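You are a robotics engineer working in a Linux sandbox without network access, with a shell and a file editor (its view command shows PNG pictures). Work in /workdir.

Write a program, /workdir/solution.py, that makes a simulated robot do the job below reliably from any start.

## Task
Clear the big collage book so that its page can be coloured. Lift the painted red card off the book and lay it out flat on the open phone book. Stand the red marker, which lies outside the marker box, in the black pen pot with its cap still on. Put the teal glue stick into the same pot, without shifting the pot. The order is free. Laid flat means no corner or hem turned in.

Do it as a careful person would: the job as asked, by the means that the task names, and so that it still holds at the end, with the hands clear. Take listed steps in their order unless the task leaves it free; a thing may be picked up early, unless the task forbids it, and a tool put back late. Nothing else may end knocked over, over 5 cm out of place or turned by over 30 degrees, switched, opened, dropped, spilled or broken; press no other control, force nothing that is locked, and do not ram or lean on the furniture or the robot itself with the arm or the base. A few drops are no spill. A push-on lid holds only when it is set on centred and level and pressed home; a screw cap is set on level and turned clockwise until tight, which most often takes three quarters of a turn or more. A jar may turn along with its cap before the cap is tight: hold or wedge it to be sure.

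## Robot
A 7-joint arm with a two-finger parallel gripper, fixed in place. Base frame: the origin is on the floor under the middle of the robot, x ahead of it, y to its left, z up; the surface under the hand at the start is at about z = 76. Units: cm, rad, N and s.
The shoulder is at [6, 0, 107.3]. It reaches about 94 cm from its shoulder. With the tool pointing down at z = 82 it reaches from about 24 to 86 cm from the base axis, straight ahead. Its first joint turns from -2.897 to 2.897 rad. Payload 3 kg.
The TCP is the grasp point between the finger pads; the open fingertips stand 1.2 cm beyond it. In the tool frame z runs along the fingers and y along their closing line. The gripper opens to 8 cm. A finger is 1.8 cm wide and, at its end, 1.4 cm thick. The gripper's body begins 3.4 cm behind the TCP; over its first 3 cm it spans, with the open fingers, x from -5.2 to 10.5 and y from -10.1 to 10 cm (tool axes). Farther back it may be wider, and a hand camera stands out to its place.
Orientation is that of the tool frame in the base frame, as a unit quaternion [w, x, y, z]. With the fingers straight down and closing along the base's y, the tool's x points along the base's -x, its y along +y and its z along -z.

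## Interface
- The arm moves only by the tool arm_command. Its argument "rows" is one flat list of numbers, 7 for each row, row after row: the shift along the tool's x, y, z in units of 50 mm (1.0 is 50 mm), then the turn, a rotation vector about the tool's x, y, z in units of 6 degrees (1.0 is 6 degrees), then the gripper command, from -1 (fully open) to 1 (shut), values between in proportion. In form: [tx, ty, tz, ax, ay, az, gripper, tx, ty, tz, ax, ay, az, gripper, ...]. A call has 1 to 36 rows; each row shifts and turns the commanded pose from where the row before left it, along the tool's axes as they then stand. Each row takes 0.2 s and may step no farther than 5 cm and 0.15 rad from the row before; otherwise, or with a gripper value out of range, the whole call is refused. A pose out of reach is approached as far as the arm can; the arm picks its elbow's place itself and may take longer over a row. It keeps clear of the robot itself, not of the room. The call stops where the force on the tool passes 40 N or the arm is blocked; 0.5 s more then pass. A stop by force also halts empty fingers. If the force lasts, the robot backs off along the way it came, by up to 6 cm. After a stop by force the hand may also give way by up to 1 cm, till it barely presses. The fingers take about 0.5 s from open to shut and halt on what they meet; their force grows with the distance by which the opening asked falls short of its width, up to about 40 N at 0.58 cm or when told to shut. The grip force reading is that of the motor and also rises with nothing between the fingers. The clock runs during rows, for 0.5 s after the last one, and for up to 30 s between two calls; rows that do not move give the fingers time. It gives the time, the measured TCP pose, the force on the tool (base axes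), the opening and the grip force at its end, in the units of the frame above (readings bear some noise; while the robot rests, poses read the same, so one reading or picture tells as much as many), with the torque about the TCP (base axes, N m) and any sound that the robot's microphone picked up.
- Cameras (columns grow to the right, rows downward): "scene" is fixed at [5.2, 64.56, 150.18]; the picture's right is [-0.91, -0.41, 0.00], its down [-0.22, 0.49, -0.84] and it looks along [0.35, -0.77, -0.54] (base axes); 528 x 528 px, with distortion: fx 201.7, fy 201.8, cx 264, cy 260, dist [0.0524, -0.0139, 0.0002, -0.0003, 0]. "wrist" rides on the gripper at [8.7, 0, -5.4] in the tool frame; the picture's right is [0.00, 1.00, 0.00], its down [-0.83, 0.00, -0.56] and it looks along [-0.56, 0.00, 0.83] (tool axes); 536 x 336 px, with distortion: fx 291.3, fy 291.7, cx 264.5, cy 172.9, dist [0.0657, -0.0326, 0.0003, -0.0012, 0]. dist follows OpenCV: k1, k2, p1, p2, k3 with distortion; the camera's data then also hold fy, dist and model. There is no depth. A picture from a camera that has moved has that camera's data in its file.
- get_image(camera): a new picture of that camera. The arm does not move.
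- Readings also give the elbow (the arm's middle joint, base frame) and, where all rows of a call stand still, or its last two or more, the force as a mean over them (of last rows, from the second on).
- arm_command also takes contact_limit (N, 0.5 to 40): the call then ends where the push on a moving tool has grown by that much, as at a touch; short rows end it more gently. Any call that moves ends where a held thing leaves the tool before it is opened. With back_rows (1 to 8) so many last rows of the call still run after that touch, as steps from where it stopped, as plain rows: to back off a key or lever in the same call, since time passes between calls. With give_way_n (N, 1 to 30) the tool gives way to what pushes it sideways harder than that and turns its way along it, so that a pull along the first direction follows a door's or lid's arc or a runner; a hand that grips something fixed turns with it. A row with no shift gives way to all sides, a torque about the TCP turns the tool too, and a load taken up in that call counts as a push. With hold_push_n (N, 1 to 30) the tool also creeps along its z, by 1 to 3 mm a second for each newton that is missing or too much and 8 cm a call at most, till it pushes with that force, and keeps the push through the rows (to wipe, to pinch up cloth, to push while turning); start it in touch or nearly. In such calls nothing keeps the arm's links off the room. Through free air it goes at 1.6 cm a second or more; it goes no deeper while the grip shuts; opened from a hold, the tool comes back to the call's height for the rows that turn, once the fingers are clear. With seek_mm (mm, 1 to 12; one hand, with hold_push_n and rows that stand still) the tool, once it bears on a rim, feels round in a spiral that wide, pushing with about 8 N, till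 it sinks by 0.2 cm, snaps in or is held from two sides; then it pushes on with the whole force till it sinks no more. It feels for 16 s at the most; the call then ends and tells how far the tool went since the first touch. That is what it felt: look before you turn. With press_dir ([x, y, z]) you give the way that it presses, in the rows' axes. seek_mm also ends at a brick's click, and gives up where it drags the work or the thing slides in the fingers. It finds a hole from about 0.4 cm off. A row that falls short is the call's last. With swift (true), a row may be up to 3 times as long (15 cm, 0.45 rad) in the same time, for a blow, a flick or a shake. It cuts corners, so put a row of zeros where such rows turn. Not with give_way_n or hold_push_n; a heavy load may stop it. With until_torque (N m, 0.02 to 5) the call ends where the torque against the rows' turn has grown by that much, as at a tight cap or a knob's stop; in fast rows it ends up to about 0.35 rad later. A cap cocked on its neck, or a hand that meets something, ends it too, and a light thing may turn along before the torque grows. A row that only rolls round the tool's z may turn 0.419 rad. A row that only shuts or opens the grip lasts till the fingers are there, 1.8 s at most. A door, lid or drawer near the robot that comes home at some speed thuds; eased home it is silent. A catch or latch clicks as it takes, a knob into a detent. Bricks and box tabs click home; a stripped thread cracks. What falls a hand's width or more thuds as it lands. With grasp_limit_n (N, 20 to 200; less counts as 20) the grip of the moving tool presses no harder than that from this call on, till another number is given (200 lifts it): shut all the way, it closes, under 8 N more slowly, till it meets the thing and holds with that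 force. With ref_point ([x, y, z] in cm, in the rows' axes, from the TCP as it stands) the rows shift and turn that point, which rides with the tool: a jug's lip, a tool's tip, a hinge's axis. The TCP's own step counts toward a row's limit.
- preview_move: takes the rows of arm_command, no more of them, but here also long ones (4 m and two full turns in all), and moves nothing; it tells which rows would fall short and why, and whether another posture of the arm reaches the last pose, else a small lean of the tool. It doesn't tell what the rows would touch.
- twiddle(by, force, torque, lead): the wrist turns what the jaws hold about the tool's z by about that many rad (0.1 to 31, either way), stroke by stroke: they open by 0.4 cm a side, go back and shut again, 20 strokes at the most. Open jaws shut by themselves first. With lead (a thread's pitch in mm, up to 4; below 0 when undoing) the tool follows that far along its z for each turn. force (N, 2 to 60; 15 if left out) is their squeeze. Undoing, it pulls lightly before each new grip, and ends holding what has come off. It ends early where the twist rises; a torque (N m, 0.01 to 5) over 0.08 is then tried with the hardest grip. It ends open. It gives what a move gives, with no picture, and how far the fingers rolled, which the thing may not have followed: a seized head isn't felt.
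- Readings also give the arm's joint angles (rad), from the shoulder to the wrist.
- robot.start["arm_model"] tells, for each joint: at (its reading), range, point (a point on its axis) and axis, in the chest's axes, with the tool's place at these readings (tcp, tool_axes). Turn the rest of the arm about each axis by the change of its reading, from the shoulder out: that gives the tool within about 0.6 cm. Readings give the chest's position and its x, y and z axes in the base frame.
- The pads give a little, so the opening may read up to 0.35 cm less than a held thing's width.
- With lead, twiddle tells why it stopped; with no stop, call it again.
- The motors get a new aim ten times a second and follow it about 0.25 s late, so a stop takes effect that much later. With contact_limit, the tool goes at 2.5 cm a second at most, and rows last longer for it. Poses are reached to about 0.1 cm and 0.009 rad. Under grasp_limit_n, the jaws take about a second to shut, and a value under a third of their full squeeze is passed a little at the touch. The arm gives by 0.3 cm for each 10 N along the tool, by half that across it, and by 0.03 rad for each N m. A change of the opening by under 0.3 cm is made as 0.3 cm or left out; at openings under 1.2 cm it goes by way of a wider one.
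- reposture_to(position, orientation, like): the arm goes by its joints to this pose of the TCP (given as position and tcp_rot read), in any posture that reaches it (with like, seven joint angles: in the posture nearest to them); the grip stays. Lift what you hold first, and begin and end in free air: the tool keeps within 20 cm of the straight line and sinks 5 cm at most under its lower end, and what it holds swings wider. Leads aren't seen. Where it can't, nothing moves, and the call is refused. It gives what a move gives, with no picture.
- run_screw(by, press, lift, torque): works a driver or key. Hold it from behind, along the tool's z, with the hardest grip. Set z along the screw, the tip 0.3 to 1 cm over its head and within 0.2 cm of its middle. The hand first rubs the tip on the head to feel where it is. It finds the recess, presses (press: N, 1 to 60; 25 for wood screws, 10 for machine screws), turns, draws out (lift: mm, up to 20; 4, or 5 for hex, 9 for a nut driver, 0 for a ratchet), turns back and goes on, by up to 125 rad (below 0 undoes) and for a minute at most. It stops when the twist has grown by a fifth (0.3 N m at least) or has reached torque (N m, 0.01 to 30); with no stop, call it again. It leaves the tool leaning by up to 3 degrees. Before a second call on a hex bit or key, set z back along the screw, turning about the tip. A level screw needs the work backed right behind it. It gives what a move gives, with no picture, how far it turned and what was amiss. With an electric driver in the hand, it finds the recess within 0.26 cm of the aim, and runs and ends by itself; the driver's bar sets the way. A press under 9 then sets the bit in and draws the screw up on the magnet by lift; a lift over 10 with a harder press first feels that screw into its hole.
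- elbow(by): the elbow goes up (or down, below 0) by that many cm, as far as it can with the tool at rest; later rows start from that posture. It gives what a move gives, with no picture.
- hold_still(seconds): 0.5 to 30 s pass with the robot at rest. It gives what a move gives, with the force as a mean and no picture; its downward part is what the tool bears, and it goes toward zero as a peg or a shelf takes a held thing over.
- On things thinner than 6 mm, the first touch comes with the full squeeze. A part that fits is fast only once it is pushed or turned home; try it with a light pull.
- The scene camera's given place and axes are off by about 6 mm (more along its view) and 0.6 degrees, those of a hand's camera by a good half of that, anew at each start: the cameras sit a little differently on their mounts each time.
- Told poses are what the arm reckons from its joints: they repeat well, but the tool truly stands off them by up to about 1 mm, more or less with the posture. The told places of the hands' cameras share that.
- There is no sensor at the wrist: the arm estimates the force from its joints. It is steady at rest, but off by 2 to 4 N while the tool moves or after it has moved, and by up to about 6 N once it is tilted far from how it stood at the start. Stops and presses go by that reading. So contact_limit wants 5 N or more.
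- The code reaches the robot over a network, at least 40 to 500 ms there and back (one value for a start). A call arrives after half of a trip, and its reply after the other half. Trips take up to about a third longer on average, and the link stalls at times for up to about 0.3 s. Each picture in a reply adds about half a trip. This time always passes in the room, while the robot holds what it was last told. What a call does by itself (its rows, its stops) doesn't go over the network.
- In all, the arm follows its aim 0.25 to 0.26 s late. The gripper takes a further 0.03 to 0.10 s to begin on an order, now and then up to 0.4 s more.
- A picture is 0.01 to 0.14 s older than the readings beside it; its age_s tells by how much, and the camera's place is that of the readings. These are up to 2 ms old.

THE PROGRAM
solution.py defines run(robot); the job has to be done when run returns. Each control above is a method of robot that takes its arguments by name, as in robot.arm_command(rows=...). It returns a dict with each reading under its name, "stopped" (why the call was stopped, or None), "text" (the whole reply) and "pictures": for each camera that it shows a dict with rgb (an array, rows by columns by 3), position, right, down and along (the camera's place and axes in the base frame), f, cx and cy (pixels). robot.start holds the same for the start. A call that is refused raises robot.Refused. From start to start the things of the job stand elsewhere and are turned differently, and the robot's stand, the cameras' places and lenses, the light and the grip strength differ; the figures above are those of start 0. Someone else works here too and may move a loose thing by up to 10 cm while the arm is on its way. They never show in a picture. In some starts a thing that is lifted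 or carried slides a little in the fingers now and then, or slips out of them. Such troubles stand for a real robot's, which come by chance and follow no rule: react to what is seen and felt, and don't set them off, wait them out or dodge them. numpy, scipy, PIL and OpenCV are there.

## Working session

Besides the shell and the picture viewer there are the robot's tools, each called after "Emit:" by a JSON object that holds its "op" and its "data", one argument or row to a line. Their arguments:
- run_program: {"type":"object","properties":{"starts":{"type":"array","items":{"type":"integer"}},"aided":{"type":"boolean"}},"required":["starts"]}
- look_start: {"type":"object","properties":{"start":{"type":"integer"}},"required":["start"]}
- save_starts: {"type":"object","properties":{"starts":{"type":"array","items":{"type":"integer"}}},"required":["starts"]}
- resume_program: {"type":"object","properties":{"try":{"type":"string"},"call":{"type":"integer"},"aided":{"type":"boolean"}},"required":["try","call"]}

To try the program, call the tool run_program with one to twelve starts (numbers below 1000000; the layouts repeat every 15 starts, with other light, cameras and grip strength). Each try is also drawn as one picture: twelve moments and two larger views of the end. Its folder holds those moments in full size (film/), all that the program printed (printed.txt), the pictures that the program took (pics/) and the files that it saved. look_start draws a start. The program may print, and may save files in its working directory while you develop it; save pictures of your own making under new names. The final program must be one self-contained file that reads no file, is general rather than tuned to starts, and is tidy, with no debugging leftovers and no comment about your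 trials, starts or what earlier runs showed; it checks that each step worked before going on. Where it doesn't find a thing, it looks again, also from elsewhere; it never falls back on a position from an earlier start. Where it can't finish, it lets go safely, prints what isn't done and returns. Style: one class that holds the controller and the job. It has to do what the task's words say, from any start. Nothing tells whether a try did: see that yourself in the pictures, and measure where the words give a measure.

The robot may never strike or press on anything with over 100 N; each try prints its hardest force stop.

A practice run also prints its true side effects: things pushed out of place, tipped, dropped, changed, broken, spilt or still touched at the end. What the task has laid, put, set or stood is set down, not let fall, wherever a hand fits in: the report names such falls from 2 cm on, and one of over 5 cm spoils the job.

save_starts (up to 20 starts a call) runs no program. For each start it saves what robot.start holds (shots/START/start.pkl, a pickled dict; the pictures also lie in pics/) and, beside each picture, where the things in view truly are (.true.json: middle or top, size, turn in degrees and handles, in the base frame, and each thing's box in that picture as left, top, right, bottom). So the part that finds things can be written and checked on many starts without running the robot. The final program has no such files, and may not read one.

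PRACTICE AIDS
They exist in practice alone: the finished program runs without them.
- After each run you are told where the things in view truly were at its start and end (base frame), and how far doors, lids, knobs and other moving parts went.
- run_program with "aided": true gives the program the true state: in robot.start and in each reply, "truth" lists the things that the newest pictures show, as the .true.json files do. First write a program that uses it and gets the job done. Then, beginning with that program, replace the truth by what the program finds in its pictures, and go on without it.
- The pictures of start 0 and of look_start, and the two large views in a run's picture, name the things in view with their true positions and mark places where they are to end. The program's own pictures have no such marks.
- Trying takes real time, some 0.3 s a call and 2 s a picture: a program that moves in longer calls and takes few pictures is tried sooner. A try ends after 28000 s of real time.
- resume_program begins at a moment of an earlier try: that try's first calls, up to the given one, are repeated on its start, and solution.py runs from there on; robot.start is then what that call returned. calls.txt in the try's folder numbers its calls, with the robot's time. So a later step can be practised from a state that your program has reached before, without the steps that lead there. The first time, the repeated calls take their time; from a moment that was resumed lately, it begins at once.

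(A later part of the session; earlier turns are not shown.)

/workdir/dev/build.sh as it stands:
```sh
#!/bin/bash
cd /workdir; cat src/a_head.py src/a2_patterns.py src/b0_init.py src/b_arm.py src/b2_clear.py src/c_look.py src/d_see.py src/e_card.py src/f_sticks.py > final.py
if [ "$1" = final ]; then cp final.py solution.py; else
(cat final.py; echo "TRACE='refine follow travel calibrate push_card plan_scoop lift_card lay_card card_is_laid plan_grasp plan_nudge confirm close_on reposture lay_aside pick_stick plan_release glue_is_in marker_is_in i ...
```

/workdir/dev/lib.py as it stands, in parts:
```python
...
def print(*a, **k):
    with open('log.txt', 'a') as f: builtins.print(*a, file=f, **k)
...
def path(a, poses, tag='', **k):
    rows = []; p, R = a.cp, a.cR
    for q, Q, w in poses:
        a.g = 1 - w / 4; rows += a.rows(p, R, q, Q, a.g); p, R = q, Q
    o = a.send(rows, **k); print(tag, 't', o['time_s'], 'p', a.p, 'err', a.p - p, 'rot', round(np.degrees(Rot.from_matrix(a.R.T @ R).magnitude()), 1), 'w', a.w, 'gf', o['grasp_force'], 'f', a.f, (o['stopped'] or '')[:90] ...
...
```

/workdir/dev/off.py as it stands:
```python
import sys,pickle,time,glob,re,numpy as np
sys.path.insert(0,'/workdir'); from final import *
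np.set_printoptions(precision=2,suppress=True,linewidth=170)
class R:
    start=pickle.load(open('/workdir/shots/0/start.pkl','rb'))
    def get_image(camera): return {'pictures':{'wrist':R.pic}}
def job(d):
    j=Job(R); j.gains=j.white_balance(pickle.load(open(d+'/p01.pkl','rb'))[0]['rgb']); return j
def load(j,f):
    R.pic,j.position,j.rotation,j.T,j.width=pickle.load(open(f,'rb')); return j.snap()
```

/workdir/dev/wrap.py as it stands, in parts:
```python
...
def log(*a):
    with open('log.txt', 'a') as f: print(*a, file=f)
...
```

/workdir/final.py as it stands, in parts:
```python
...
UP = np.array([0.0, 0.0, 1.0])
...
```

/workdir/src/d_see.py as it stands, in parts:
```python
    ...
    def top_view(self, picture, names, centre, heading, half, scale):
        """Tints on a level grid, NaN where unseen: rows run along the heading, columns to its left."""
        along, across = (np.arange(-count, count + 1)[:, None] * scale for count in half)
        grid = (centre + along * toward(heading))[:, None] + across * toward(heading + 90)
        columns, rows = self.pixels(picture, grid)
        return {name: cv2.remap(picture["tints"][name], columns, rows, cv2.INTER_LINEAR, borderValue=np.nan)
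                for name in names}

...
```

View /workdir/dev/m.png

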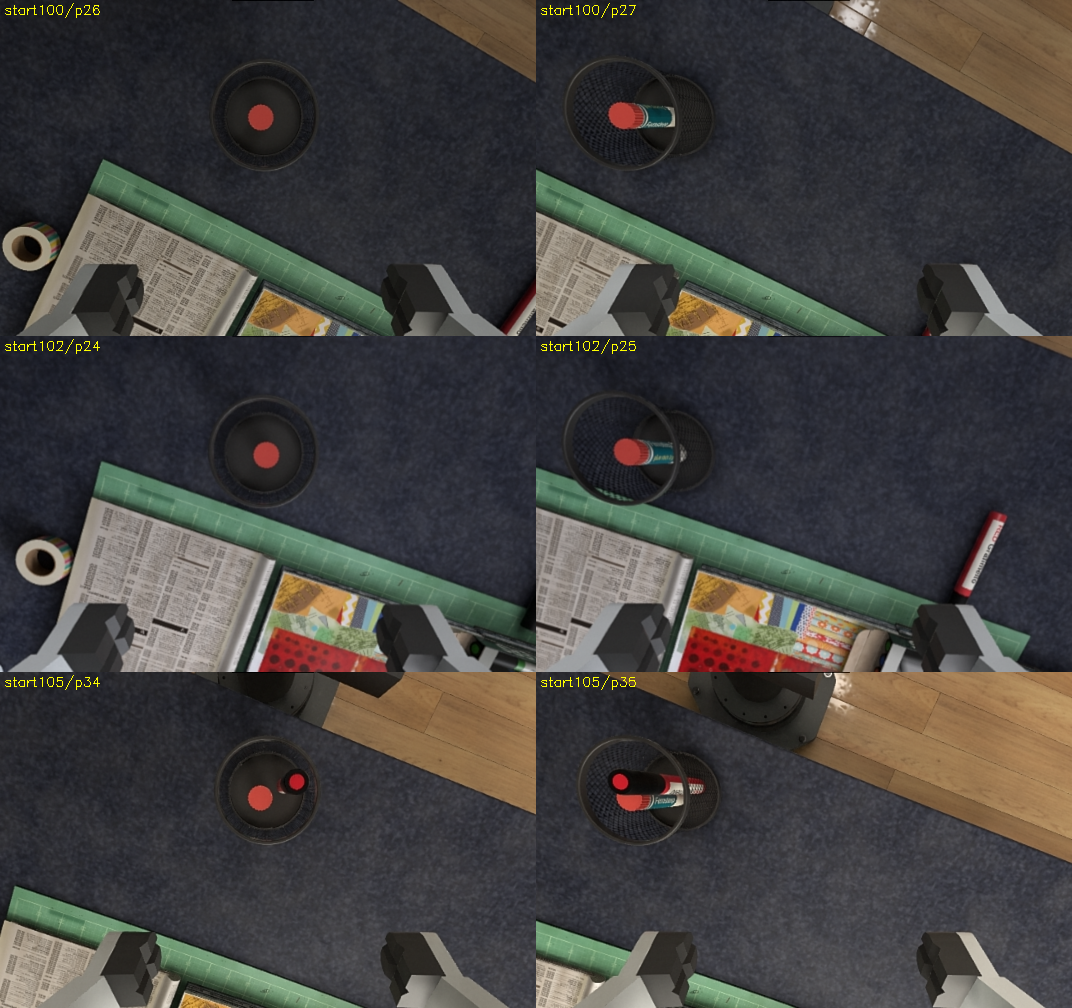

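```bash
cd /workdir; dev/build.sh final; cat > dev/mi.py <<'EOF'
exec(open('/workdir/dev/off.py').read())
import os
H=np.arange(7,15.1,0.5)
print('heights',H)
for d in sorted(glob.glob('runs/0[23]*')):
    f=d+'/log.txt'
    if not os.path.exists(f): continue
    L=open(f).read().split('\n'); err=np.zeros(2); pot=None; j=None
    for l in L:
        m=re.search(r'calibrate .*\[(.*)\]',l)
        if m: err=np.array(m.group(1).split(),float)
        m=re.search(r'p(\d+) spot pot \(([\d.]+) \[(.*)\]',l)
        if m: pp=int(m.group(1)); pot=np.array(m.group(3).split(),float)
        m=re.search(r'p(\d+) (marker_is_in|glue_is_in) \(\) -> (\w+)',l)
        if m and int(m.group(1))>pp:
            if j is None: j=job(d)
            j.camera_error=err
            try: a=load(j,f'{d}/p{pp:02d}.pkl')
            except Exception as e: continue
            for k in range(pp+1,int(m.group(1))+1):
                b=load(j,f'{d}/p{k:02d}.pkl')
                o=[int((np.minimum(*[j.top_view(p,['red'],pot+UP*h,0,(60,60),0.1)['red'] for p in (a,b)])>0.5).sum()) for h in H]
                print(d[5:],k,m.group(2)[:4],m.group(3)[0],' '.join('%3d'%x for x in o))
EOF
python3 dev/mi.py
```

```text
heights [ 7.   7.5  8.   8.5  9.   9.5 10.  10.5 11.  11.5 12.  12.5 13.  13.5 14.  14.5 15. ]
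022_start50 65 glue T 319 365 355 339 271 199 137  86  39   7   0   0   0   0   0   0   0
022_start50 74 mark T 315 341 339 326 283 238 171 122  94  64  73  92 111  96  50  15   0
022_start51 23 glue T 302 352 377 363 333 261 189 124  69  25   0   0   0   0   0   0   0
022_start51 32 mark T 363 429 491 480 436 341 228 148 106  82  62  60  43  21  16   0   0
022_start52 24 glue T 263 311 361 362 347 281 211 146  88  38   6   0   0   0   0   0   0
022_start52 33 mark T 359 413 464 470 426 328 235 152  93  67  67  71  38  11   1   0   0
022_start53 23 glue T 332 387 387 367 304 229 161 103  55  16   0   0   0   0   0   0   0
022_start53 32 mark T 193 240 287 308 283 245 155  98  85  67  82  98 102 112  66  28   1
022_start54 23 glue T 309 353 363 352 299 229 161 103  52  14   0   0   0   0   0   0   0
022_start54 32 mark T 475 489 472 430 336 250 181 109  56  13  22  53  90 109  59  22   0
022_start55 23 glue T 320 363 371 356 301 235 166 105  55  15   0   0   0   0   0   0   0
022_start55 32 mark T 534 566 537 487 392 287 201 163 167 163 166 135  88  49  27   1   0
022_start56 24 glue T 289 340 369 359 338 268 195 133  75  33   2   0   0   0   0   0   0
022_start57 24 glue T 321 360 358 336 273 204 148  93  45   8   0   0   0   0   0   0   0
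022_start57 39 mark T 468 464 434 389 324 271 243 211 188 170 172 134  70  10   0   0   0
022_start58 24 glue T 358 349 310 243 182 126  69  30   4   0   0   0   0   0   0   0   0
022_start58 33 mark T 506 475 398 302 228 155  97  54  40  64  92 126  80  40  11   0   0
022_start59 24 glue T 284 329 377 373 351 276 205 141  83  37   6   0   0   0   0   0   0
022_start59 33 mark T 368 431 474 471 426 319 219 142  96  80  92  80  42  10   0   0   0
022_start60 24 glue T 226 282 332 372 363 337 266 193 126  71  23   0   0   0   0   0   0
022_start60 33 mark T 186 199 219 263 291 299 288 244 178 129 105  76  76  95 110  88  39
022_start61 23 glue T 338 367 357 327 260 191 134  77  37   5   0   0   0   0   0   0   0
022_start61 32 mark T 388 423 420 397 324 241 168 122  91  75  86 100 103  89  50  15   0
023_start62 25 glue T 301 338 373 360 328 254 188 126  71  27   1   0   0   0   0   0   0
023_start62 35 mark T 419 473 493 471 407 301 206 128  91  90  95 105  67  27   3   0   0
023_start63 23 glue T 241 286 334 353 338 282 210 144  87  41   6   0   0   0   0   0   0
023_start63 33 mark T 316 381 434 455 440 361 265 174 105  57  46  71 106  74  34   3   0
023_start64 23 glue T 266 321 367 383 368 311 240 168 107  54  14   0   0   0   0   0   0
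023_start64 33 mark T 365 385 419 446 442 377 303 215 129  98  82  94 110 117 123  72  24
023_start65 23 glue T 368 378 359 297 230 167 110  63  23   0   0   0   0   0   0   0   0
023_start65 33 mark T 506 497 450 367 276 192 129  69  34  40  69 104 110  62  26   1   0
023_start66 20 glue F   0   0   0   0   0   0   0   0   0   0   0   0   0   0   0   0   0
023_start66 21 glue F   0   0   0   0   0   0   0   0   0   0   0   0   0   0   0   0   0
023_start66 35 glue T 280 323 366 365 339 275 206 140  85  38   6   0   0   0   0   0   0
023_start66 45 mark T 159 190 245 281 284 276 236 179 136 114  90  81  93 105  92  49  14
023_start67 23 glue T 235 278 335 374 367 349 286 211 143  85  35   3   0   0   0   0   0
023_start67 33 mark T 366 414 458 494 482 452 367 262 184 128  73  68  96 112  71  18   0
023_start68 23 glue T 302 344 373 361 315 243 175 114  63  22   0   0   0   0   0   0   0
023_start68 33 mark T 394 427 459 446 394 303 230 158 116  87  88  99 108 124  84  37   5
023_start69 23 glue T 287 335 371 358 327 253 189 126  71  26   0   0   0   0   0   0   0
023_start69 33 mark T 391 445 462 455 413 322 231 167 115  91 100  99  66  34   3   0   0
023_start70 32 glue F   0   0   0   0   0   0   0   0   0   0   0   0   0   0   0   0   0
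023_start70 33 glue F   0   0   0   0   0   0   0   0   0   0   0   0   0   0   0   0   0
023_start70 38 glue F   0   0   0   0   0   0   0   0   0   0   0   0   0   0   0   0   0
023_start70 39 glue F   0   0   0   0   0   0   0   0   0   0   0   0   0   0   0   0   0
023_start70 49 glue T 298 343 378 366 319 245 175 118  58  21   0   0   0   0   0   0   0
023_start70 59 mark T 573 578 556 503 438 345 262 193 154 114  96 105 122 133  95  64  25
023_start71 23 glue T 362 356 344 289 218 155  99  51  13   0   0   0   0   0   0   0   0
023_start71 33 mark T 437 451 423 367 278 201 138 117 111 116  89  48  11   0   0   0   0
023_start72 23 glue T 257 302 347 363 347 293 222 155  92  46   9   0   0   0   0   0   0
023_start72 33 mark T 476 506 527 507 456 355 262 185 118  57  13  16  48  89 108  61  20
023_start73 23 glue T 291 341 378 363 340 265 198 134  78  33   2   0   0   0   0   0   0
023_start73 33 mark T 253 296 356 393 379 309 203 115  82  65  58  85 111 129 104  57  22
024_start66 22 glue T 300 347 363 352 323 258 195 129  73  28   1   0   0   0   0   0   0
024_start66 31 mark T 282 326 376 385 377 319 239 153  98  59  39  61  89 104  94  49  13
024_start70 22 glue T 343 384 388 367 291 220 153  98  48  12   0   0   0   0   0   0   0
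024_start70 31 mark T 218 265 321 342 335 314 245 161 109  81  71  85 112 115  68  30   1
024_start74 30 mark T 461 475 480 449 387 329 261 204 164 142 145 162 185 194 145  74  21
024_start75 22 glue T 296 341 378 356 323 249 182 123  67  26   1   0   0   0   0   0   0
024_start75 31 mark T 283 338 390 391 365 302 217 142 107  61  44  77  91 114  77  34   5
024_start76 20 glue F   0   0   0   0   0   0   0   0   0   0   0   0   0   0   0   0   0
024_start76 21 glue F   0   0   0   0   0   0   0   0   0   0   0   0   0   0   0   0   0
024_start76 30 glue F   0   0   0   0   0   0   0   0   0   0   0   0   0   0   0   0   0
024_start76 31 glue F   0   0   0   0   0   0   0   0   0   0   0   0   0   0   0   0   0
024_start76 38 glue F   0   0   0   0   0   0   0   0   0   0   0   0   0   0   0   0   0
024_start76 39 glue F   0   0   0   0   0   0   0   0   0   0   0   0   0   0   0   0   0
024_start76 43 glue F   0   0   0   0   0   0   0   0   0   0   0   0   0   0   0   0   0
024_start76 44 glue F   0   0   0   0   0   0   0   0   0   0   0   0   0   0   0   0   0
024_start76 48 glue F   0   0   0   0   0   0   0   0   0   0   0   0   0   0   0   0   0
024_start76 49 glue F   0   0   0   0   0   0   0   0   0   0   0   0   0   0   0   0   0
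024_start76 53 glue F   0   0   0   0   0   0   0   0   0   0   0   0   0   0   0   0   0
024_start76 54 glue F   0   0   0   0   0   0   0   0   0   0   0   0   0   0   0   0   0
024_start76 63 mark T 179 139 100  57  31  13   0   0   0  18  46  85 121 100  65  27   5
024_start77 22 glue T 213 264 307 361 369 350 287 215 144  81  32   2   0   0   0   0   0
024_start77 31 mark T 257 326 384 450 449 436 349 249 161  95  42  29  60  59  36   3   0
024_start78 29 glue T 290 331 352 347 301 231 167 108  59  17   0   0   0   0   0   0   0
024_start78 38 mark T 192 209 265 300 283 268 215 159 132 107  83  84  93 102  75  38   6
024_start79 22 glue T 351 349 323 259 197 139  85  40   9   0   0   0   0   0   0   0   0
024_start79 31 mark T 426 409 362 283 211 145  95  78  69  90  81  46  16   0   0   0   0
024_start80 22 glue T 322 362 357 347 283 216 147  92  44  11   0   0   0   0   0   0   0
024_start80 31 mark T 439 501 482 447 343 240 161 111 107 105 121  92  55  28  14   0   0
024_start81 22 glue T 221 274 320 365 354 331 253 178 115  60  17   0   0   0   0   0   0
024_start81 31 mark T 123 119 139 170 214 240 245 208 164 126  93  74  69  83 100  83  37
024_start82 30 mark T 458 436 401 330 251 207 156 126 100  98 107 125 138 123  69  17   0
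024_start83 22 glue T 216 268 310 361 360 347 281 205 140  80  30   1   0   0   0   0   0
024_start83 31 mark T 265 283 319 369 403 409 351 260 160 105  76  66  80  92 102  97  57
028_start68 84 mark T 185 182 162 132  95  53  11   0   0   0  19  47  84 116  72  31   2
028_start73 87 mark T  20  21  36  55  55  43  12   0   0   0  15  45  81  93  52  15   0
030_start64 141 glue T   0   0   0   0   0   0   0   0   0   0   0   0   0   0   0   0   0
030_start64 156 mark T 158 111  79  54  33  19   6   1   0   0   2  27  63 100 116  67  25
030_start77 69 mark T  28  18  15  21  29  32  34  26  14   2   0  25  55  90 108  59  20
032_start84 22 glue T 281 326 368 357 333 270 197 129  74  31   2   0   0   0   0   0   0
032_start84 31 mark T 217 254 300 322 323 291 224 154  99  61  45  61  76  99  91  45  10
032_start85 22 glue T 317 361 353 341 272 208 141  86  38   7   0   0   0   0   0   0   0
032_start85 31 mark T 282 328 332 340 307 249 181 122  74  39  41  68  96  98  57  19   0
032_start86 22 glue T 263 304 352 347 337 277 210 149  86  40   7   0   0   0   0   0   0
032_start86 31 mark T 307 345 383 396 383 329 254 171 112  63  19  35  63  93  58  22   0
032_start87 22 glue T 313 359 368 357 309 234 168 106  55  14   0   0   0   0   0   0   0
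032_start87 31 mark T 434 454 449 407 350 289 245 227 221 204 210 174  89  29   0   0   0
032_start88 30 mark T 516 536 531 503 433 344 274 210 149 114 104 106 118 129 134  98  46
032_start89 30 mark T 482 504 500 451 349 239 149  84  38   8  19  55  88 120  86  44   6
032_start90 22 glue T 316 358 360 336 272 205 143  87  37   6   0   0   0   0   0   0   0
032_start90 31 mark T 247 286 314 315 284 232 168 139 118  85  87  98 103  92  48  13   0
032_start91 22 glue T 294 337 353 335 284 222 156 102  50  15   0   0   0   0   0   0   0
032_start91 31 mark T 378 440 452 422 339 233 156 104  98  96  92  77  45  22  12   0   0
032_start92 30 mark T 331 370 362 324 252 164  93  46  25  37  66  99  90  45  11   0   0
032_start93 22 glue T 348 366 352 307 235 174 116  64  23   0   0   0   0   0   0   0   0
032_start93 31 mark T 511 478 439 347 267 191 129  74  29  28  55  93 115  70  30   3   0
032_start94 30 mark T 342 383 377 347 290 206 115  62  23  14  39  66  98  76  33   4   0
032_start95 30 mark T 298 349 421 433 404 334 244 143  74  33   3   0  11  42  80 106  61
037_start100 22 glue T 207 260 309 346 353 332 270 202 133  79  31   2   0   0   0   0   0
037_start100 27 mark T 214 260 309 348 356 336 275 210 144  83  36   5   0   0   0   0   0
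037_start102 20 glue T 213 261 312 349 374 358 291 220 151  95  40   7   0   0   0   0   0
037_start102 25 mark T 198 247 294 342 360 351 300 231 162  99  46  10   0   0   0   0   0
037_start105 20 glue T 305 350 362 338 295 226 165 105  56  16   0   0   0   0   0   0   0
037_start105 25 mark F 320 362 361 343 283 217 151  95  45   8   0   0   0   0   0   0   0
037_start105 26 mark F 283 325 356 343 308 238 171 111  63  18   0   0   0   0   0   0   0
037_start105 35 mark T 308 371 396 386 341 260 170 113  77  38  43  65  83 106  61  23   0
037_start87 27 glue F   0   0   0   0   0   0   0   0   0   0   0   0   0   0   0   0   0
037_start87 28 glue F   0   0   0   0   0   0   0   0   0   0   0   0   0   0   0   0   0
037_start87 49 mark T 284 318 302 261 214 154 102  54  17   0   0   0   0   0   0   0   0
037_start87 50 mark T 417 388 320 252 206 165 132  89  57  44  35  15   0   0   0   0   0
```

```bash
cd /workdir; cut -c1-200 runs/037_start87/log.txt | sed -n 20,140p
```

```text
      TRUE teal glue stick [88.3, 18.6, 77.3] 152.0 90  in tool 
104s c46 p12 spot pot (0.81 [45.75 15.82 76.4 ] 0.00)
108s c48 p13 spot glue stick (0.84 [88.58 18.95 77.15] 63.00)
108s c48 p13 plan_grasp (glue stick) -> ((-2.30 1 42 0) 3.30 [0.1  1.24 0.06 0.97 0.91 0.7  1.5 ]) 
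118s c53 p14 refine (glue stick pic [88.58 18.95 77.15] 63.00) -> (0.86 [88.14 18.7  77.15] 61.50) 
118s c53 p14 confirm (glue stick) -> True 
   stop 56 arm_command [87.09, 16.75, 77.86] [0.8, 0.0, 2.6] stopped in row 12: the force on the tool changed by as much as was ask
126s c56 p14 follow  -> False ([87.09 16.75 77.86] 3.34)
129s c58 p14 close_on (glue stick (-2.30 1 42 0) 3.30 [0.1  1.24 0.06 0.97 0.91 0.7  1.5 ]) -> True 
      TRUE teal glue stick [88.1, 18.7, 77.5] 158.0 92  in tool [ 1.31 -0.01  1.88]
136s c62 p15 pick_stick (glue stick) -> (pic [4.57 0.   5.1 ] [ 0.74 -0.    0.67]) ([ 66.65  12.98 106.05] 1.85)
      TRUE teal glue stick [67.8, 15.0, 105.5] 158.0 92  in tool [1.36 0.05 1.96]
136s c63 p16 in_hand (glue stick pic pic [4.57 0.   5.1 ] [ 0.74 -0.    0.67]) -> ([4.5  0.   5.11] [ 0.74 -0.    0.68]) 
136s c63 p16 plan_release (glue stick [4.5  0.   5.11] [ 0.74 -0.    0.68] None ()) -> (90 [45.75 16.04 85.99] M [ 0.3   0.1  -0.03  2.61  1.21  0.62 -2.37]) 
      TRUE teal glue stick [45.7, 16.0, 95.4] 79.0 168  in tool [ 1.41 -0.02  1.99]
146s c66 p17 in_hand (glue stick pic pic [4.57 0.   5.1 ] [ 0.74 -0.    0.67]) -> ([ 2.95 -0.    6.75] [ 0.51 -0.    0.86]) 
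146s c66 p17 enter_pot (glue stick (pic [4.57 0.   5.1 ] [ 0.74 -0.    0.67]) None ()) -> False 
146s c67 p18 in_hand (glue stick pic pic [4.57 0.   5.1 ] [ 0.74 -0.    0.67]) -> ([ 2.9  -0.    6.77] [ 0.5  -0.    0.87]) 
146s c67 p18 plan_release (glue stick [ 2.9  -0.    6.77] [ 0.5  -0.    0.87] None ()) -> (90 [45.75 16.25 85.34] M [ 0.45  0.09 -0.05  2.65  0.57  0.37 -1.7 ]) 
      TRUE teal glue stick [45.6, 15.3, 95.0] 77.0 145  in tool [1.35 0.09 1.88]
155s c71 p19 in_hand (glue stick pic pic [4.57 0.   5.1 ] [ 0.74 -0.    0.67]) -> ([4.35 0.   5.3 ] [ 0.71 -0.    0.7 ]) 
155s c71 p19 enter_pot (glue stick (pic [4.57 0.   5.1 ] [ 0.74 -0.    0.67]) None ()) -> False 
155s c72 p20 in_hand (glue stick pic pic [4.57 0.   5.1 ] [ 0.74 -0.    0.67]) -> ([4.46 0.   5.15] [ 0.73 -0.    0.68]) 
155s c72 p20 plan_release (glue stick [4.46 0.   5.15] [ 0.73 -0.    0.68] None ()) -> (90 [45.75 16.04 85.99] M [ 0.31  0.1  -0.03  2.61  1.2   0.62 -2.36]) 
      TRUE teal glue stick [45.7, 16.1, 95.4] 79.0 167  in tool [1.38 0.   1.88]
164s c76 p21 in_hand (glue stick pic pic [4.57 0.   5.1 ] [ 0.74 -0.    0.67]) -> ([ 2.92 -0.    6.67] [ 0.5  -0.    0.87]) 
164s c76 p21 enter_pot (glue stick (pic [4.57 0.   5.1 ] [ 0.74 -0.    0.67]) None ()) -> False 
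164s c77 p22 in_hand (glue stick pic pic [4.57 0.   5.1 ] [ 0.74 -0.    0.67]) -> ([ 3.01 -0.    6.6 ] [ 0.52 -0.    0.85]) 
164s c77 p22 plan_release (glue stick [ 3.01 -0.    6.6 ] [ 0.52 -0.    0.85] None ()) -> (90 [45.75 16.21 85.43] M [ 0.45  0.09 -0.05  2.65  0.64  0.38 -1.76]) 
      TRUE teal glue stick [45.7, 15.4, 95.0] 77.0 147  in tool [1.33 0.07 1.93]
173s c81 p23 in_hand (glue stick pic pic [4.57 0.   5.1 ] [ 0.74 -0.    0.67]) -> ([4.3  0.   5.33] [ 0.71 -0.    0.71]) 
173s c81 p23 enter_pot (glue stick (pic [4.57 0.   5.1 ] [ 0.74 -0.    0.67]) None ()) -> False 
173s c82 p24 in_hand (glue stick pic pic [4.57 0.   5.1 ] [ 0.74 -0.    0.67]) -> ([4.21 0.   5.41] [ 0.69 -0.    0.72]) 
173s c82 p24 plan_release (glue stick [4.21 0.   5.41] [ 0.69 -0.    0.72] None ()) -> (90 [45.75 16.05 85.83] M [ 0.33  0.09 -0.03  2.61  1.15  0.57 -2.3 ]) 
      TRUE teal glue stick [45.8, 15.9, 95.3] 78.0 165  in tool [1.39 0.04 1.87]
182s c86 p25 in_hand (glue stick pic pic [4.57 0.   5.1 ] [ 0.74 -0.    0.67]) -> ([ 2.92 -0.    6.67] [ 0.5  -0.    0.87]) 
182s c86 p25 enter_pot (glue stick (pic [4.57 0.   5.1 ] [ 0.74 -0.    0.67]) None ()) -> False 
185s c88 p25 reposture ([ 39.  34. 106.] M [-0.06  0.57  0.72  2.45 -2.77  0.53 -0.67]) -> False 
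191s c91 p25 reposture ([ 39.  34. 106.] M [-0.06  0.57  0.72  2.45 -2.77  0.53 -0.67]) -> False 
197s c92 p25 follow  -> False ([ 39.36  33.8  105.99] 1.85)
197s c92 p25 travel ([39.   34.   85.52] M [-0.06  0.57  0.72  2.45 -2.77  0.53 -0.67]) -> False ([ 39.36  33.8  105.99] 1.85)
   stop 94 arm_command [39.12, 33.93, 77.6] [0.9, -0.6, 3.9] stopped in row 35: the force on the tool changed by as much as was ask
214s c94 p25 follow  -> False ([39.12 33.93 77.6 ] 1.85)
214s c94 p25 lay_aside (glue stick 42) -> None 
      TRUE teal glue stick [40.7, 35.6, 77.0] 137.0 90  in tool 
226s c100 p26 spot pot (0.82 [45.75 15.82 76.4 ] 0.00)
232s c104 p28 glue_is_in () -> False 
234s c106 p29 spot pot (0.82 [45.75 15.82 76.4 ] 0.00)
237s c108 p30 spot glue stick (0.86 [40.75 35.76 77.15] 46.00)
237s c108 p30 plan_grasp (glue stick) -> ((-2.30 1 22 0) 4.20 [-0.05  0.61  0.63  2.36 -2.01  0.23 -1.53]) 
250s c113 p31 refine (glue stick pic [40.75 35.76 77.15] 46.00) -> (0.83 [40.54 35.72 77.15] 46.50) 
250s c113 p31 confirm (glue stick) -> True 
   stop 116 arm_command [39.04, 33.98, 77.44] [-0.5, -1.2, 1.9] stopped in row 15: the force on the tool changed by as much as was ask
259s c116 p31 follow  -> False ([39.04 33.98 77.44] 4.15)
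262s c118 p31 close_on (glue stick (-2.30 1 22 0) 4.20 [-0.05  0.61  0.63  2.36 -2.01  0.23 -1.53]) -> True 
268s c122 p32 pick_stick (glue stick) -> (pic [ 6.06 -0.    2.96] [ 0.93 -0.    0.37]) ([ 38.97  34.25 106.03] 1.82)
      TRUE teal glue stick [40.5, 35.9, 105.4] 139.0 91  in tool [ 1.86 -0.02  1.42]
268s c123 p33 in_hand (glue stick pic pic [ 6.06 -0.    2.96] [ 0.93 -0.    0.37]) -> ([5.98 0.   3.12] [ 0.92 -0.    0.4 ]) 
268s c123 p33 plan_release (glue stick [5.98 0.   3.12] [ 0.92 -0.    0.4 ] None ()) -> (90 [45.75 16.27 86.29] M [ 0.1   0.17  0.02  2.58  1.39  0.94 -2.65]) 
      TRUE teal glue stick [45.7, 16.3, 95.7] 77.0 166  in tool [1.89 0.04 1.49]
277s c126 p34 in_hand (glue stick pic pic [ 6.06 -0.    2.96] [ 0.93 -0.    0.37]) -> ([5.35 0.   3.88] [ 0.86 -0.    0.51]) 
277s c126 p34 enter_pot (glue stick (pic [ 6.06 -0.    2.96] [ 0.93 -0.    0.37]) None ()) -> False 
277s c127 p35 in_hand (glue stick pic pic [ 6.06 -0.    2.96] [ 0.93 -0.    0.37]) -> ([5.35 0.   3.88] [ 0.86 -0.    0.51]) 
277s c127 p35 plan_release (glue stick [5.35 0.   3.88] [ 0.86 -0.    0.51] None ()) -> (90 [45.75 16.09 86.17] M [ 0.15  0.13  0.02  2.59  1.34  0.82 -2.57]) 
      TRUE teal glue stick [45.7, 15.8, 95.6] 77.0 159  in tool [1.89 0.05 1.38]
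285s c131 p36 in_hand (glue stick pic pic [ 6.06 -0.    2.96] [ 0.93 -0.    0.37]) -> ([4.55 0.   4.62] [ 0.76 -0.    0.65]) 
285s c131 p36 enter_pot (glue stick (pic [ 6.06 -0.    2.96] [ 0.93 -0.    0.37]) None ()) -> False 
285s c132 p37 in_hand (glue stick pic pic [ 6.06 -0.    2.96] [ 0.93 -0.    0.37]) -> ([4.55 0.   4.62] [ 0.76 -0.    0.65]) 
285s c132 p37 plan_release (glue stick [4.55 0.   4.62] [ 0.76 -0.    0.65] None ()) -> (90 [45.75 16.04 85.75] M [ 0.33  0.09  0.01  2.62  1.05  0.5  -2.19]) 
      TRUE teal glue stick [45.7, 15.0, 95.3] 74.0 139  in tool [1.92 0.05 1.51]
293s c136 p38 in_hand (glue stick pic pic [ 6.06 -0.    2.96] [ 0.93 -0.    0.37]) -> ([5.31 0.   3.88] [ 0.87 -0.    0.5 ]) 
293s c136 p38 enter_pot (glue stick (pic [ 6.06 -0.    2.96] [ 0.93 -0.    0.37]) None ()) -> False 
293s c137 p39 in_hand (glue stick pic pic [ 6.06 -0.    2.96] [ 0.93 -0.    0.37]) -> ([5.37 0.   3.78] [ 0.87 -0.    0.48]) 
293s c137 p39 plan_release (glue stick [5.37 0.   3.78] [ 0.87 -0.    0.48] None ()) -> (90 [45.75 16.24 86.31] M [ 0.12  0.16  0.01  2.58  1.39  0.94 -2.64]) 
      TRUE teal glue stick [45.7, 16.3, 95.7] 77.0 165  in tool [1.94 0.06 1.5 ]
302s c141 p40 in_hand (glue stick pic pic [ 6.06 -0.    2.96] [ 0.93 -0.    0.37]) -> ([4.56 0.   4.72] [ 0.76 -0.    0.65]) 
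302s c141 p40 enter_pot (glue stick (pic [ 6.06 -0.    2.96] [ 0.93 -0.    0.37]) None ()) -> False 
302s c142 p41 in_hand (glue stick pic pic [ 6.06 -0.    2.96] [ 0.93 -0.    0.37]) -> ([4.61 0.   4.66] [ 0.76 -0.    0.65]) 
302s c142 p41 plan_release (glue stick [4.61 0.   4.66] [ 0.76 -0.    0.65] None ()) -> (90 [45.75 15.99 86.09] M [ 0.19  0.11  0.02  2.6   1.3   0.74 -2.49]) 
      TRUE teal glue stick [45.7, 15.5, 95.5] 77.0 154  in tool [1.94 0.04 1.43]
310s c146 p42 in_hand (glue stick pic pic [ 6.06 -0.    2.96] [ 0.93 -0.    0.37]) -> ([5.1  0.   4.13] [ 0.83 -0.    0.55]) 
      TRUE teal glue stick [45.7, 15.6, 83.8] 77.0 154  in tool [1.89 0.04 1.49]
319s c149 p43 behind_mesh (glue stick pic [4.61 0.   4.66] [ 0.76 -0.    0.65]) -> True 
319s c149 p43 enter_pot (glue stick (pic [ 6.06 -0.    2.96] [ 0.93 -0.    0.37]) None ()) -> True 
      TRUE teal glue stick [45.8, 16.3, 80.7] 80.0 146  in tool 
337s c158 p44 spot pot (0.73 [45.75 15.87 76.4 ] 0.00)
337s c158 p44 glue_is_in () -> True 
339s c160 p45 spot pot (0.73 [45.75 15.82 76.4 ] 0.00)
342s c162 p46 spot marker (0.93 [47.25 49.96 76.9 ] 179.00)
342s c162 p46 plan_grasp (marker) -> ((-3.80 1 11 0) 3.70 [0.75 0.86 0.07 1.55 0.11 0.87 0.74]) 
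351s c167 p47 refine (marker pic [47.25 49.96 76.9 ] 179.00) -> (0.85 [47.47 49.88 76.9 ] 178.50) 
351s c167 p47 confirm (marker) -> False 
351s c167 close_on (marker (-3.80 1 11 0) 3.70 [0.75 0.86 0.07 1.55 0.11 0.87 0.74]) RAISED RuntimeError('the marker has been moved')
351s c167 pick_stick (marker) RAISED RuntimeError('the marker has been moved')
359s c171 p48 spot pot (0.74 [45.75 15.82 76.4 ] 0.00)
364s c175 p50 marker_is_in () -> True 
RESULT None None
```

```bash
cd /workdir; python3 - <<'EOF'
import pickle,cv2,numpy as np
ims=[]
for n in (15,16,17,19,21,32,33,34,36,38):
    a=pickle.load(open(f'runs/037_start87/p{n}.pkl','rb'))[0]['rgb'][:,:,::-1]
    a=cv2.resize(a[20:336,190:340],None,fx=1.5,fy=1.5,interpolation=cv2.INTER_CUBIC).copy()
    cv2.putText(a,str(n),(4,14),0,0.5,(0,255,255),1); ims.append(a)
cv2.imwrite('dev/m.png',np.vstack([np.hstack(ims[:5]),np.hstack(ims[5:])]))
EOF
```

```text
(no output)
```

View /workdir/dev/m.png

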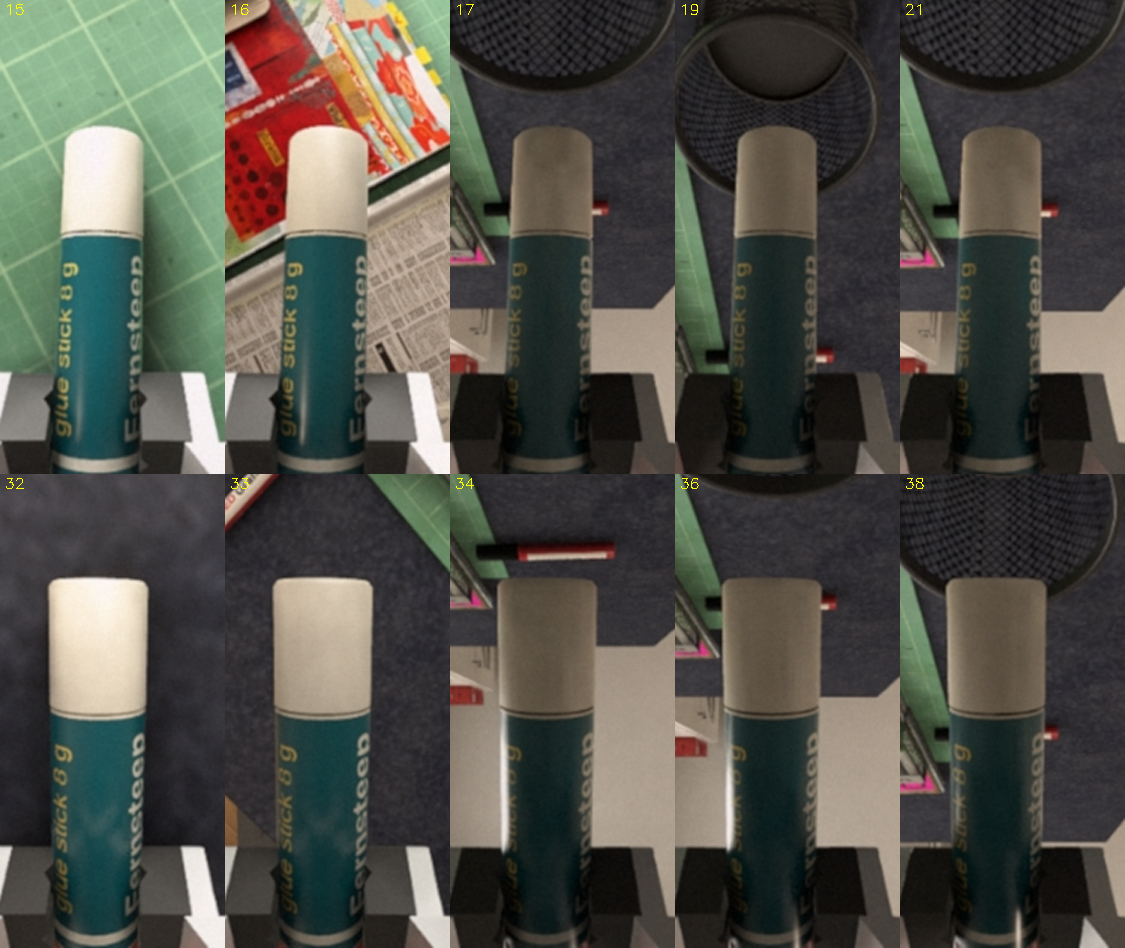

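```bash
cd /workdir; ls dev; grep -l in_hand dev/*.py | head; grep -c in_hand runs/*/log.txt 2>/dev/null | grep -v ':0' | wc -l; grep -l "TRUE" runs/*/log.txt | wc -l; python3 - <<'EOF'
import pickle
T=pickle.load(open('/workdir/runs/037_start87/p17.pkl','rb'))[3]
print(T['teal glue stick']); print(T['red marker'])
EOF
```

```text
build.sh
collect.py
drop_test.py
e1.py
e10.py
e11.py
e12.py
e13.py
e14.py
e15.py
e16.py
e17.py
e18.py
e19.py
e2.py
e3.py
e4.py
e5.py
e6.py
e7.py
e8.py
e9.py
f_sticks_endpush.py
f_sticks_roll.py
final_035.py
fo.py
hv.py
in_hand_outline.py
kin.py
lg.sh
lg2.sh
lib.py
m.png
mi.py
mk.sh
mont.py
o1.txt
o2.txt
o28.txt
o50.txt
o75.txt
off.py
plan_test.py
pm.py
pp.py
pt.py
s.png
scoop_map.py
show.sh
sm.py
src_023
src_024
src_032
src_035
stress.py
sub.py
t1.py
t10.py
t11.py
t12.py
t13.pkl
t13.py
t13b.py
t14.pkl
t14.py
t2.py
t3.py
t4.py
t5.py
t6.py
t7.py
t8.py
t9.py
tab.py
vis.py
w.png
wrap.py
dev/f_sticks_endpush.py
dev/f_sticks_roll.py
dev/final_035.py
dev/in_hand_outline.py
dev/sm.py
dev/t10.py
dev/t12.py
dev/t8.py
41
50
{'name': 'teal glue stick', 'centre': [45.7, 16.0, 95.4], 'size': [2.0, 2.0, 6.2], 'yaw': 79.0, 'tilt': 168, 'foot_top_z': [92.2, 98.6]}
{'name': 'red marker', 'centre': [46.9, 50.0, 76.9], 'size': [1.5, 1.5, 12.9], 'yaw': -87.0, 'tilt': 89, 'foot_top_z': [75.8, 78.1]}
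```

```bash
cd /workdir; cat dev/t12.py; echo ----; cat dev/t10.py; echo ---; grep -l "TRUE" runs/*/log.txt | xargs grep -c in_hand | tr '\n' ' '; grep -h "in_hand" runs/032_*/log.txt | cut -c1-170 | head -60
```

```text
exec(open('/workdir/dev/off.py').read())
for d in sys.argv[1:]:
    j=job(d); T=open(d+'/log.txt').read()
    for l in T.splitlines():
        m=re.search(r'p(\d+) pick_stick \((glue stick)\) -> \((?:pic )?\[(.*?)\] \[(.*?)\]',l)
        if not m: continue
        n=int(m[1]); name=m[2]; foot=np.array(m[3].split(),float); di=np.array(m[4].split(),float); di/=np.linalg.norm(di)
        j.camera_error=np.array(re.search(r'calibrate.*\[(.*)\]',T)[1].split(),float)
        first=load(j,f'{d}/p{n:02d}.pkl'); s=f'{d[5:]} w{j.width:.2f} z{j.position[2]:.2f}'
        for k in (1,2):
            p=load(j,f'{d}/p{n+k:02d}.pkl')
            try: f,w=j.in_hand(name,p,first,foot,di)
            except RuntimeError as e: s+=' lost'; break
            c=f-4.35*w
            s+=f' | w{j.width:.2f} piv {np.degrees(np.arcsin(np.cross(w,di)[1])):3.0f} c {c[0]:.1f} {c[2]:.1f}'
            if 'teal glue stick' in j.T: t=j.rotation.T@(j.T['teal glue stick']['centre']-j.position); s+=f' T {t[0]:.1f} {t[2]:.1f}'
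        print(s)
----
exec(open('/workdir/dev/off.py').read())
def print_of(picture, blur):
    logs=picture['logs']
    return cv2.GaussianBlur(logs,(0,0),blur)-cv2.GaussianBlur(logs,(0,0),blur,sigmaY=14)
def in_hand(self,name,picture,first,hand,foot,direction):
    radius=STICKS[name]['radius']
    side=np.array([0.,1,0]); outward=np.cross(direction,side); outward*=np.sign(outward@CAMERA)
    round_=np.radians(np.arange(-50,51,12.5))[:,None]
    ring=radius*(np.cos(round_)*outward+np.sin(round_)*side)
    skin=((foot-np.arange(0.5,foot@direction-0.3,0.07)[:,None]*direction)[:,None]+ring).reshape(-1,3)
    def sample(image,points):
        c,r=self.pixels(first,hand[0]+points@hand[1].T)
        return cv2.remap(image,c,r,cv2.INTER_LINEAR,borderValue=(np.nan,)*3).reshape(len(points),-1)
    skin=skin[np.isfinite(sample(first['logs'],skin[None])[0,::3])]
    best=np.zeros(3)
    for blur,pivots,slides,sinks in ((4,np.arange(-30,71,2.5),np.arange(-2,2.1,0.15),np.arange(-0.6,0.7,0.3)),
                (1.5,np.arange(-4,4.1,1),np.arange(-.2,.21,0.04),np.arange(-0.3,0.31,0.075))):
        then=sample(print_of(first,blur),skin[None])[0]; image=print_of(picture,blur)
        moves=best+np.array(list(itertools.product(pivots,slides,sinks)))
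        spins=turn('y',moves[:,:1]*np.sign(-direction[0]))
        shifts=moves[:,1:]@[direction,outward]
        now=np.nan_to_num(sample(image,(skin+shifts[:,None])@spins.transpose(0,2,1)))
        fits=now@then/np.linalg.norm(now,axis=1).clip(1e-6)/np.linalg.norm(then)
        fits=fits-0.05*moves[:,2]**2
        k=fits.argmax(); best=moves[k]
    return fits[k],best,spins[k]@(foot+shifts[k]),spins[k]@direction
if __name__=='__main__':
  for d in sys.argv[1:]:
    j=job(d); out=[]
    for l in open(d+'/log.txt'):
        m=re.search(r'p(\d+) pick_stick \((.*?)\) -> \(\[(.*?)\] \[(.*?)\]',l)
        if not m: continue
        n=int(m[1]); name=m[2]; foot=np.array(m[3].split(),float); di=np.array(m[4].split(),float); di/=np.linalg.norm(di)
        e=re.search(r'calibrate.*\[(.*)\]',open(d+'/log.txt').read()); j.camera_error=np.array(e[1].split(),float)*0.5
        first=load(j,f'{d}/p{n:02d}.pkl'); hand=j.position,j.rotation; s=f'{d[5:]} {name[:4]} p{n}'
        for k in (1,2,3,4):
            t=time.time(); p=load(j,f'{d}/p{n+k:02d}.pkl'); fit,mv,f,w=in_hand(j,name,p,first,hand,foot,di)
            s+=f' | {fit:.2f} {mv[0]:3.0f} {mv[1]:4.1f} {mv[2]:4.1f} d{np.linalg.norm(f-foot):.1f}'
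        print(s,f'{time.time()-t:.1f}s')
---
runs/020_start16/log.txt:0 runs/020_start20/log.txt:0 runs/020_start25/log.txt:0 runs/021_start19/log.txt:0 runs/021_start24/log.txt:0 runs/021_start26/log.txt:0 runs/021_start27/log.txt:0 runs/022_start50/log.txt:0 runs/022_start51/log.txt:0 runs/022_start52/log.txt:0 runs/022_start53/log.txt:0 runs/022_start54/log.txt:0 runs/022_start55/log.txt:0 runs/022_start56/log.txt:0 runs/022_start57/log.txt:0 runs/022_start58/log.txt:0 runs/022_start59/log.txt:0 runs/022_start60/log.txt:0 runs/022_start61/log.txt:0 runs/025_start74/log.txt:7 runs/025_start79/log.txt:9 runs/025_start83/log.txt:9 runs/026_start74/log.txt:50 runs/026_start78/log.txt:46 runs/026_start83/log.txt:46 runs/027_start74/log.txt:0 runs/027_start77/log.txt:0 runs/027_start79/log.txt:0 runs/027_start83/log.txt:0 runs/028_start68/log.txt:6 runs/028_start73/log.txt:6 runs/028_start77/log.txt:0 runs/030_start64/log.txt:8 runs/030_start67/log.txt:0 runs/030_start77/log.txt:4 runs/033_start85/log.txt:0 runs/033_start87/log.txt:0 runs/033_start90/log.txt:0 runs/033_start94/log.txt:0 runs/034_start85/log.txt:0 runs/034_start87/log.txt:0 runs/034_start90/log.txt:0 runs/034_start94/log.txt:0 runs/036_start100/log.txt:2 runs/036_start102/log.txt:2 runs/036_start105/log.txt:2 runs/037_start100/log.txt:4 runs/037_start102/log.txt:2 runs/037_start105/log.txt:4 runs/037_start87/log.txt:20 156s c81 p18 in_hand (glue stick pic pic [ 4.52 -0.    4.9 ] [ 0.74 -0.    0.67]) -> ([4.53 0.   4.84] [ 0.75 -0.    0.66]) 
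164s c84 p19 in_hand (glue stick pic pic [ 4.52 -0.    4.9 ] [ 0.74 -0.    0.67]) -> ([4.44 0.   4.97] [ 0.73 -0.    0.69]) 
216s c117 p27 in_hand (marker pic pic [10.42 -0.    2.79] [ 0.98 -0.    0.19]) -> ([10.36  0.    2.85] [ 0.98 -0.    0.19]) 
226s c120 p28 in_hand (marker pic pic [10.42 -0.    2.79] [ 0.98 -0.    0.19]) -> ([10.56 -0.    2.84] [ 0.98 -0.    0.2 ]) 
178s c81 p18 in_hand (glue stick pic pic [ 4.56 -0.    4.91] [ 0.74 -0.    0.67]) -> ([ 4.41 -0.    5.1 ] [ 0.72 -0.    0.69]) 
188s c84 p19 in_hand (glue stick pic pic [ 4.56 -0.    4.91] [ 0.74 -0.    0.67]) -> ([ 4.07 -0.    5.42] [ 0.67 -0.    0.74]) 
253s c119 p27 in_hand (marker pic pic [10.43  0.    2.67] [ 0.98 -0.    0.19]) -> ([10.47  0.    2.49] [ 0.98 -0.    0.17]) 
263s c122 p28 in_hand (marker pic pic [10.43  0.    2.67] [ 0.98 -0.    0.19]) -> ([10.37  0.    2.75] [ 0.98 -0.    0.2 ]) 
178s c79 p18 in_hand (glue stick pic pic [ 4.54 -0.    5.01] [ 0.74 -0.    0.67]) -> ([ 4.12 -0.    5.5 ] [ 0.68 -0.    0.74]) 
187s c82 p19 in_hand (glue stick pic pic [ 4.54 -0.    5.01] [ 0.74 -0.    0.67]) -> ([ 4.26 -0.    5.41] [ 0.7  -0.    0.71]) 
249s c115 p27 in_hand (marker pic pic [11.18  0.    2.13] [0.99 0.   0.12]) -> ([11.18  0.    2.13] [0.99 0.   0.12]) 
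259s c118 p28 in_hand (marker pic pic [11.18  0.    2.13] [0.99 0.   0.12]) -> ([11.17  0.    2.2 ] [0.99 0.   0.12]) 
185s c79 p18 in_hand (glue stick pic pic [4.23 0.   5.26] [ 0.74 -0.    0.67]) -> ([4.23 0.   5.26] [ 0.74 -0.    0.67]) 
195s c82 p19 in_hand (glue stick pic pic [4.23 0.   5.26] [ 0.74 -0.    0.67]) -> ([ 3.92 -0.    5.53] [ 0.7  -0.    0.71]) 
258s c115 p27 in_hand (marker pic pic [10.35 -0.    2.65] [ 0.98 -0.    0.19]) -> ([10.31  0.    2.64] [ 0.98 -0.    0.19]) 
268s c118 p28 in_hand (marker pic pic [10.35 -0.    2.65] [ 0.98 -0.    0.19]) -> ([10.36 -0.    2.75] [ 0.98 -0.    0.2 ]) 
161s c83 p18 in_hand (glue stick pic pic [ 4.49 -0.    4.91] [ 0.74 -0.    0.67]) -> ([4.36 0.   5.02] [ 0.73 -0.    0.69]) 
171s c86 p19 in_hand (glue stick pic pic [ 4.49 -0.    4.91] [ 0.74 -0.    0.67]) -> ([ 4.53 -0.    5.02] [ 0.74 -0.    0.68]) 
224s c119 p26 in_hand (marker pic pic [10.47  0.    2.78] [ 0.98 -0.    0.19]) -> ([10.47  0.    2.78] [ 0.98 -0.    0.19]) 
232s c122 p27 in_hand (marker pic pic [10.47  0.    2.78] [ 0.98 -0.    0.19]) -> ([10.53 -0.    2.81] [ 0.98 -0.    0.2 ]) 
178s c80 p18 in_hand (glue stick pic pic [ 4.49 -0.    5.12] [ 0.74 -0.    0.67]) -> ([4.32 0.   5.26] [ 0.71 -0.    0.7 ]) 
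188s c83 p19 in_hand (glue stick pic pic [ 4.49 -0.    5.12] [ 0.74 -0.    0.67]) -> ([ 4.1  -0.    5.59] [ 0.69 -0.    0.73]) 
248s c114 p26 in_hand (marker pic pic [10.36  0.    2.65] [ 0.98 -0.    0.19]) -> ([10.36  0.    2.65] [ 0.98 -0.    0.19]) 
258s c117 p27 in_hand (marker pic pic [10.36  0.    2.65] [ 0.98 -0.    0.19]) -> ([10.36  0.    2.65] [ 0.98 -0.    0.19]) 
157s c81 p18 in_hand (glue stick pic pic [ 4.6  -0.    4.95] [ 0.74 -0.    0.67]) -> ([4.55 0.   4.99] [ 0.74 -0.    0.68]) 
166s c84 p19 in_hand (glue stick pic pic [ 4.6  -0.    4.95] [ 0.74 -0.    0.67]) -> ([4.21 0.   5.26] [ 0.68 -0.    0.74]) 
215s c117 p27 in_hand (marker pic pic [10.36  0.    2.65] [ 0.98 -0.    0.19]) -> ([10.4   0.    2.47] [ 0.98 -0.    0.17]) 
225s c120 p28 in_hand (marker pic pic [10.36  0.    2.65] [ 0.98 -0.    0.19]) -> ([10.28  0.    2.77] [ 0.98 -0.    0.22]) 
148s c81 p18 in_hand (glue stick pic pic [ 4.65 -0.    4.97] [ 0.74 -0.    0.67]) -> ([4.16 0.   5.38] [ 0.67 -0.    0.74]) 
156s c84 p19 in_hand (glue stick pic pic [ 4.65 -0.    4.97] [ 0.74 -0.    0.67]) -> ([ 4.1  -0.    5.53] [ 0.67 -0.    0.74]) 
208s c117 p27 in_hand (marker pic pic [10.34 -0.    2.65] [ 0.98 -0.    0.19]) -> ([10.34  0.    2.65] [ 0.98 -0.    0.19]) 
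216s c120 p28 in_hand (marker pic pic [10.34 -0.    2.65] [ 0.98 -0.    0.19]) -> ([10.6  -0.    2.22] [ 0.99 -0.    0.15]) 
164s c81 p18 in_hand (glue stick pic pic [ 4.47 -0.    4.88] [ 0.74 -0.    0.67]) -> ([4.06 0.   5.24] [ 0.69 -0.    0.72]) 
173s c84 p19 in_hand (glue stick pic pic [ 4.47 -0.    4.88] [ 0.74 -0.    0.67]) -> ([ 4.24 -0.    5.12] [ 0.7  -0.    0.71]) 
224s c115 p26 in_hand (marker pic pic [10.4  -0.    2.66] [ 0.98 -0.    0.19]) -> ([10.4   0.    2.66] [ 0.98 -0.    0.19]) 
233s c118 p27 in_hand (marker pic pic [10.4  -0.    2.66] [ 0.98 -0.    0.19]) -> ([10.56 -0.    2.64] [ 0.98 -0.    0.2 ]) 
150s c83 p18 in_hand (glue stick pic pic [ 4.56 -0.    5.03] [ 0.74 -0.    0.67]) -> ([4.43 0.   5.14] [ 0.73 -0.    0.69]) 
159s c86 p19 in_hand (glue stick pic pic [ 4.56 -0.    5.03] [ 0.74 -0.    0.67]) -> ([ 4.18 -0.    5.4 ] [ 0.69 -0.    0.73]) 
210s c121 p27 in_hand (marker pic pic [10.49  0.    2.68] [ 0.98 -0.    0.19]) -> ([10.49  0.    2.68] [ 0.98 -0.    0.19]) 
218s c124 p28 in_hand (marker pic pic [10.49  0.    2.68] [ 0.98 -0.    0.19]) -> ([10.51 -0.    2.9 ] [ 0.98 -0.    0.22]) 
181s c80 p18 in_hand (glue stick pic pic [4.53 0.   4.9 ] [ 0.74 -0.    0.67]) -> ([4.4  0.   5.01] [ 0.73 -0.    0.69]) 
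190s c83 p19 in_hand (glue stick pic pic [4.53 0.   4.9 ] [ 0.74 -0.    0.67]) -> ([4.51 0.   4.85] [ 0.74 -0.    0.68]) 
249s c114 p26 in_hand (marker pic pic [10.41 -0.    2.66] [ 0.98 -0.    0.19]) -> ([10.4   0.    2.49] [ 0.98 -0.    0.18]) 
259s c117 p27 in_hand (marker pic pic [10.41 -0.    2.66] [ 0.98 -0.    0.19]) -> ([10.29  0.    2.94] [ 0.97 -0.    0.22]) 
158s c79 p18 in_hand (glue stick pic pic [4.48 0.   4.98] [ 0.74 -0.    0.67]) -> ([4.39 0.   5.07] [ 0.74 -0.    0.68]) 
166s c82 p19 in_hand (glue stick pic pic [4.48 0.   4.98] [ 0.74 -0.    0.67]) -> ([ 4.17 -0.    5.35] [ 0.7  -0.    0.71]) 
215s c113 p26 in_hand (marker pic pic [10.24  0.    2.8 ] [ 0.98 -0.    0.19]) -> ([10.32 -0.    2.63] [ 0.98 -0.    0.17]) 
223s c116 p27 in_hand (marker pic pic [10.24  0.    2.8 ] [ 0.98 -0.    0.19]) -> ([10.31 -0.    2.93] [ 0.98 -0.    0.21]) 
```

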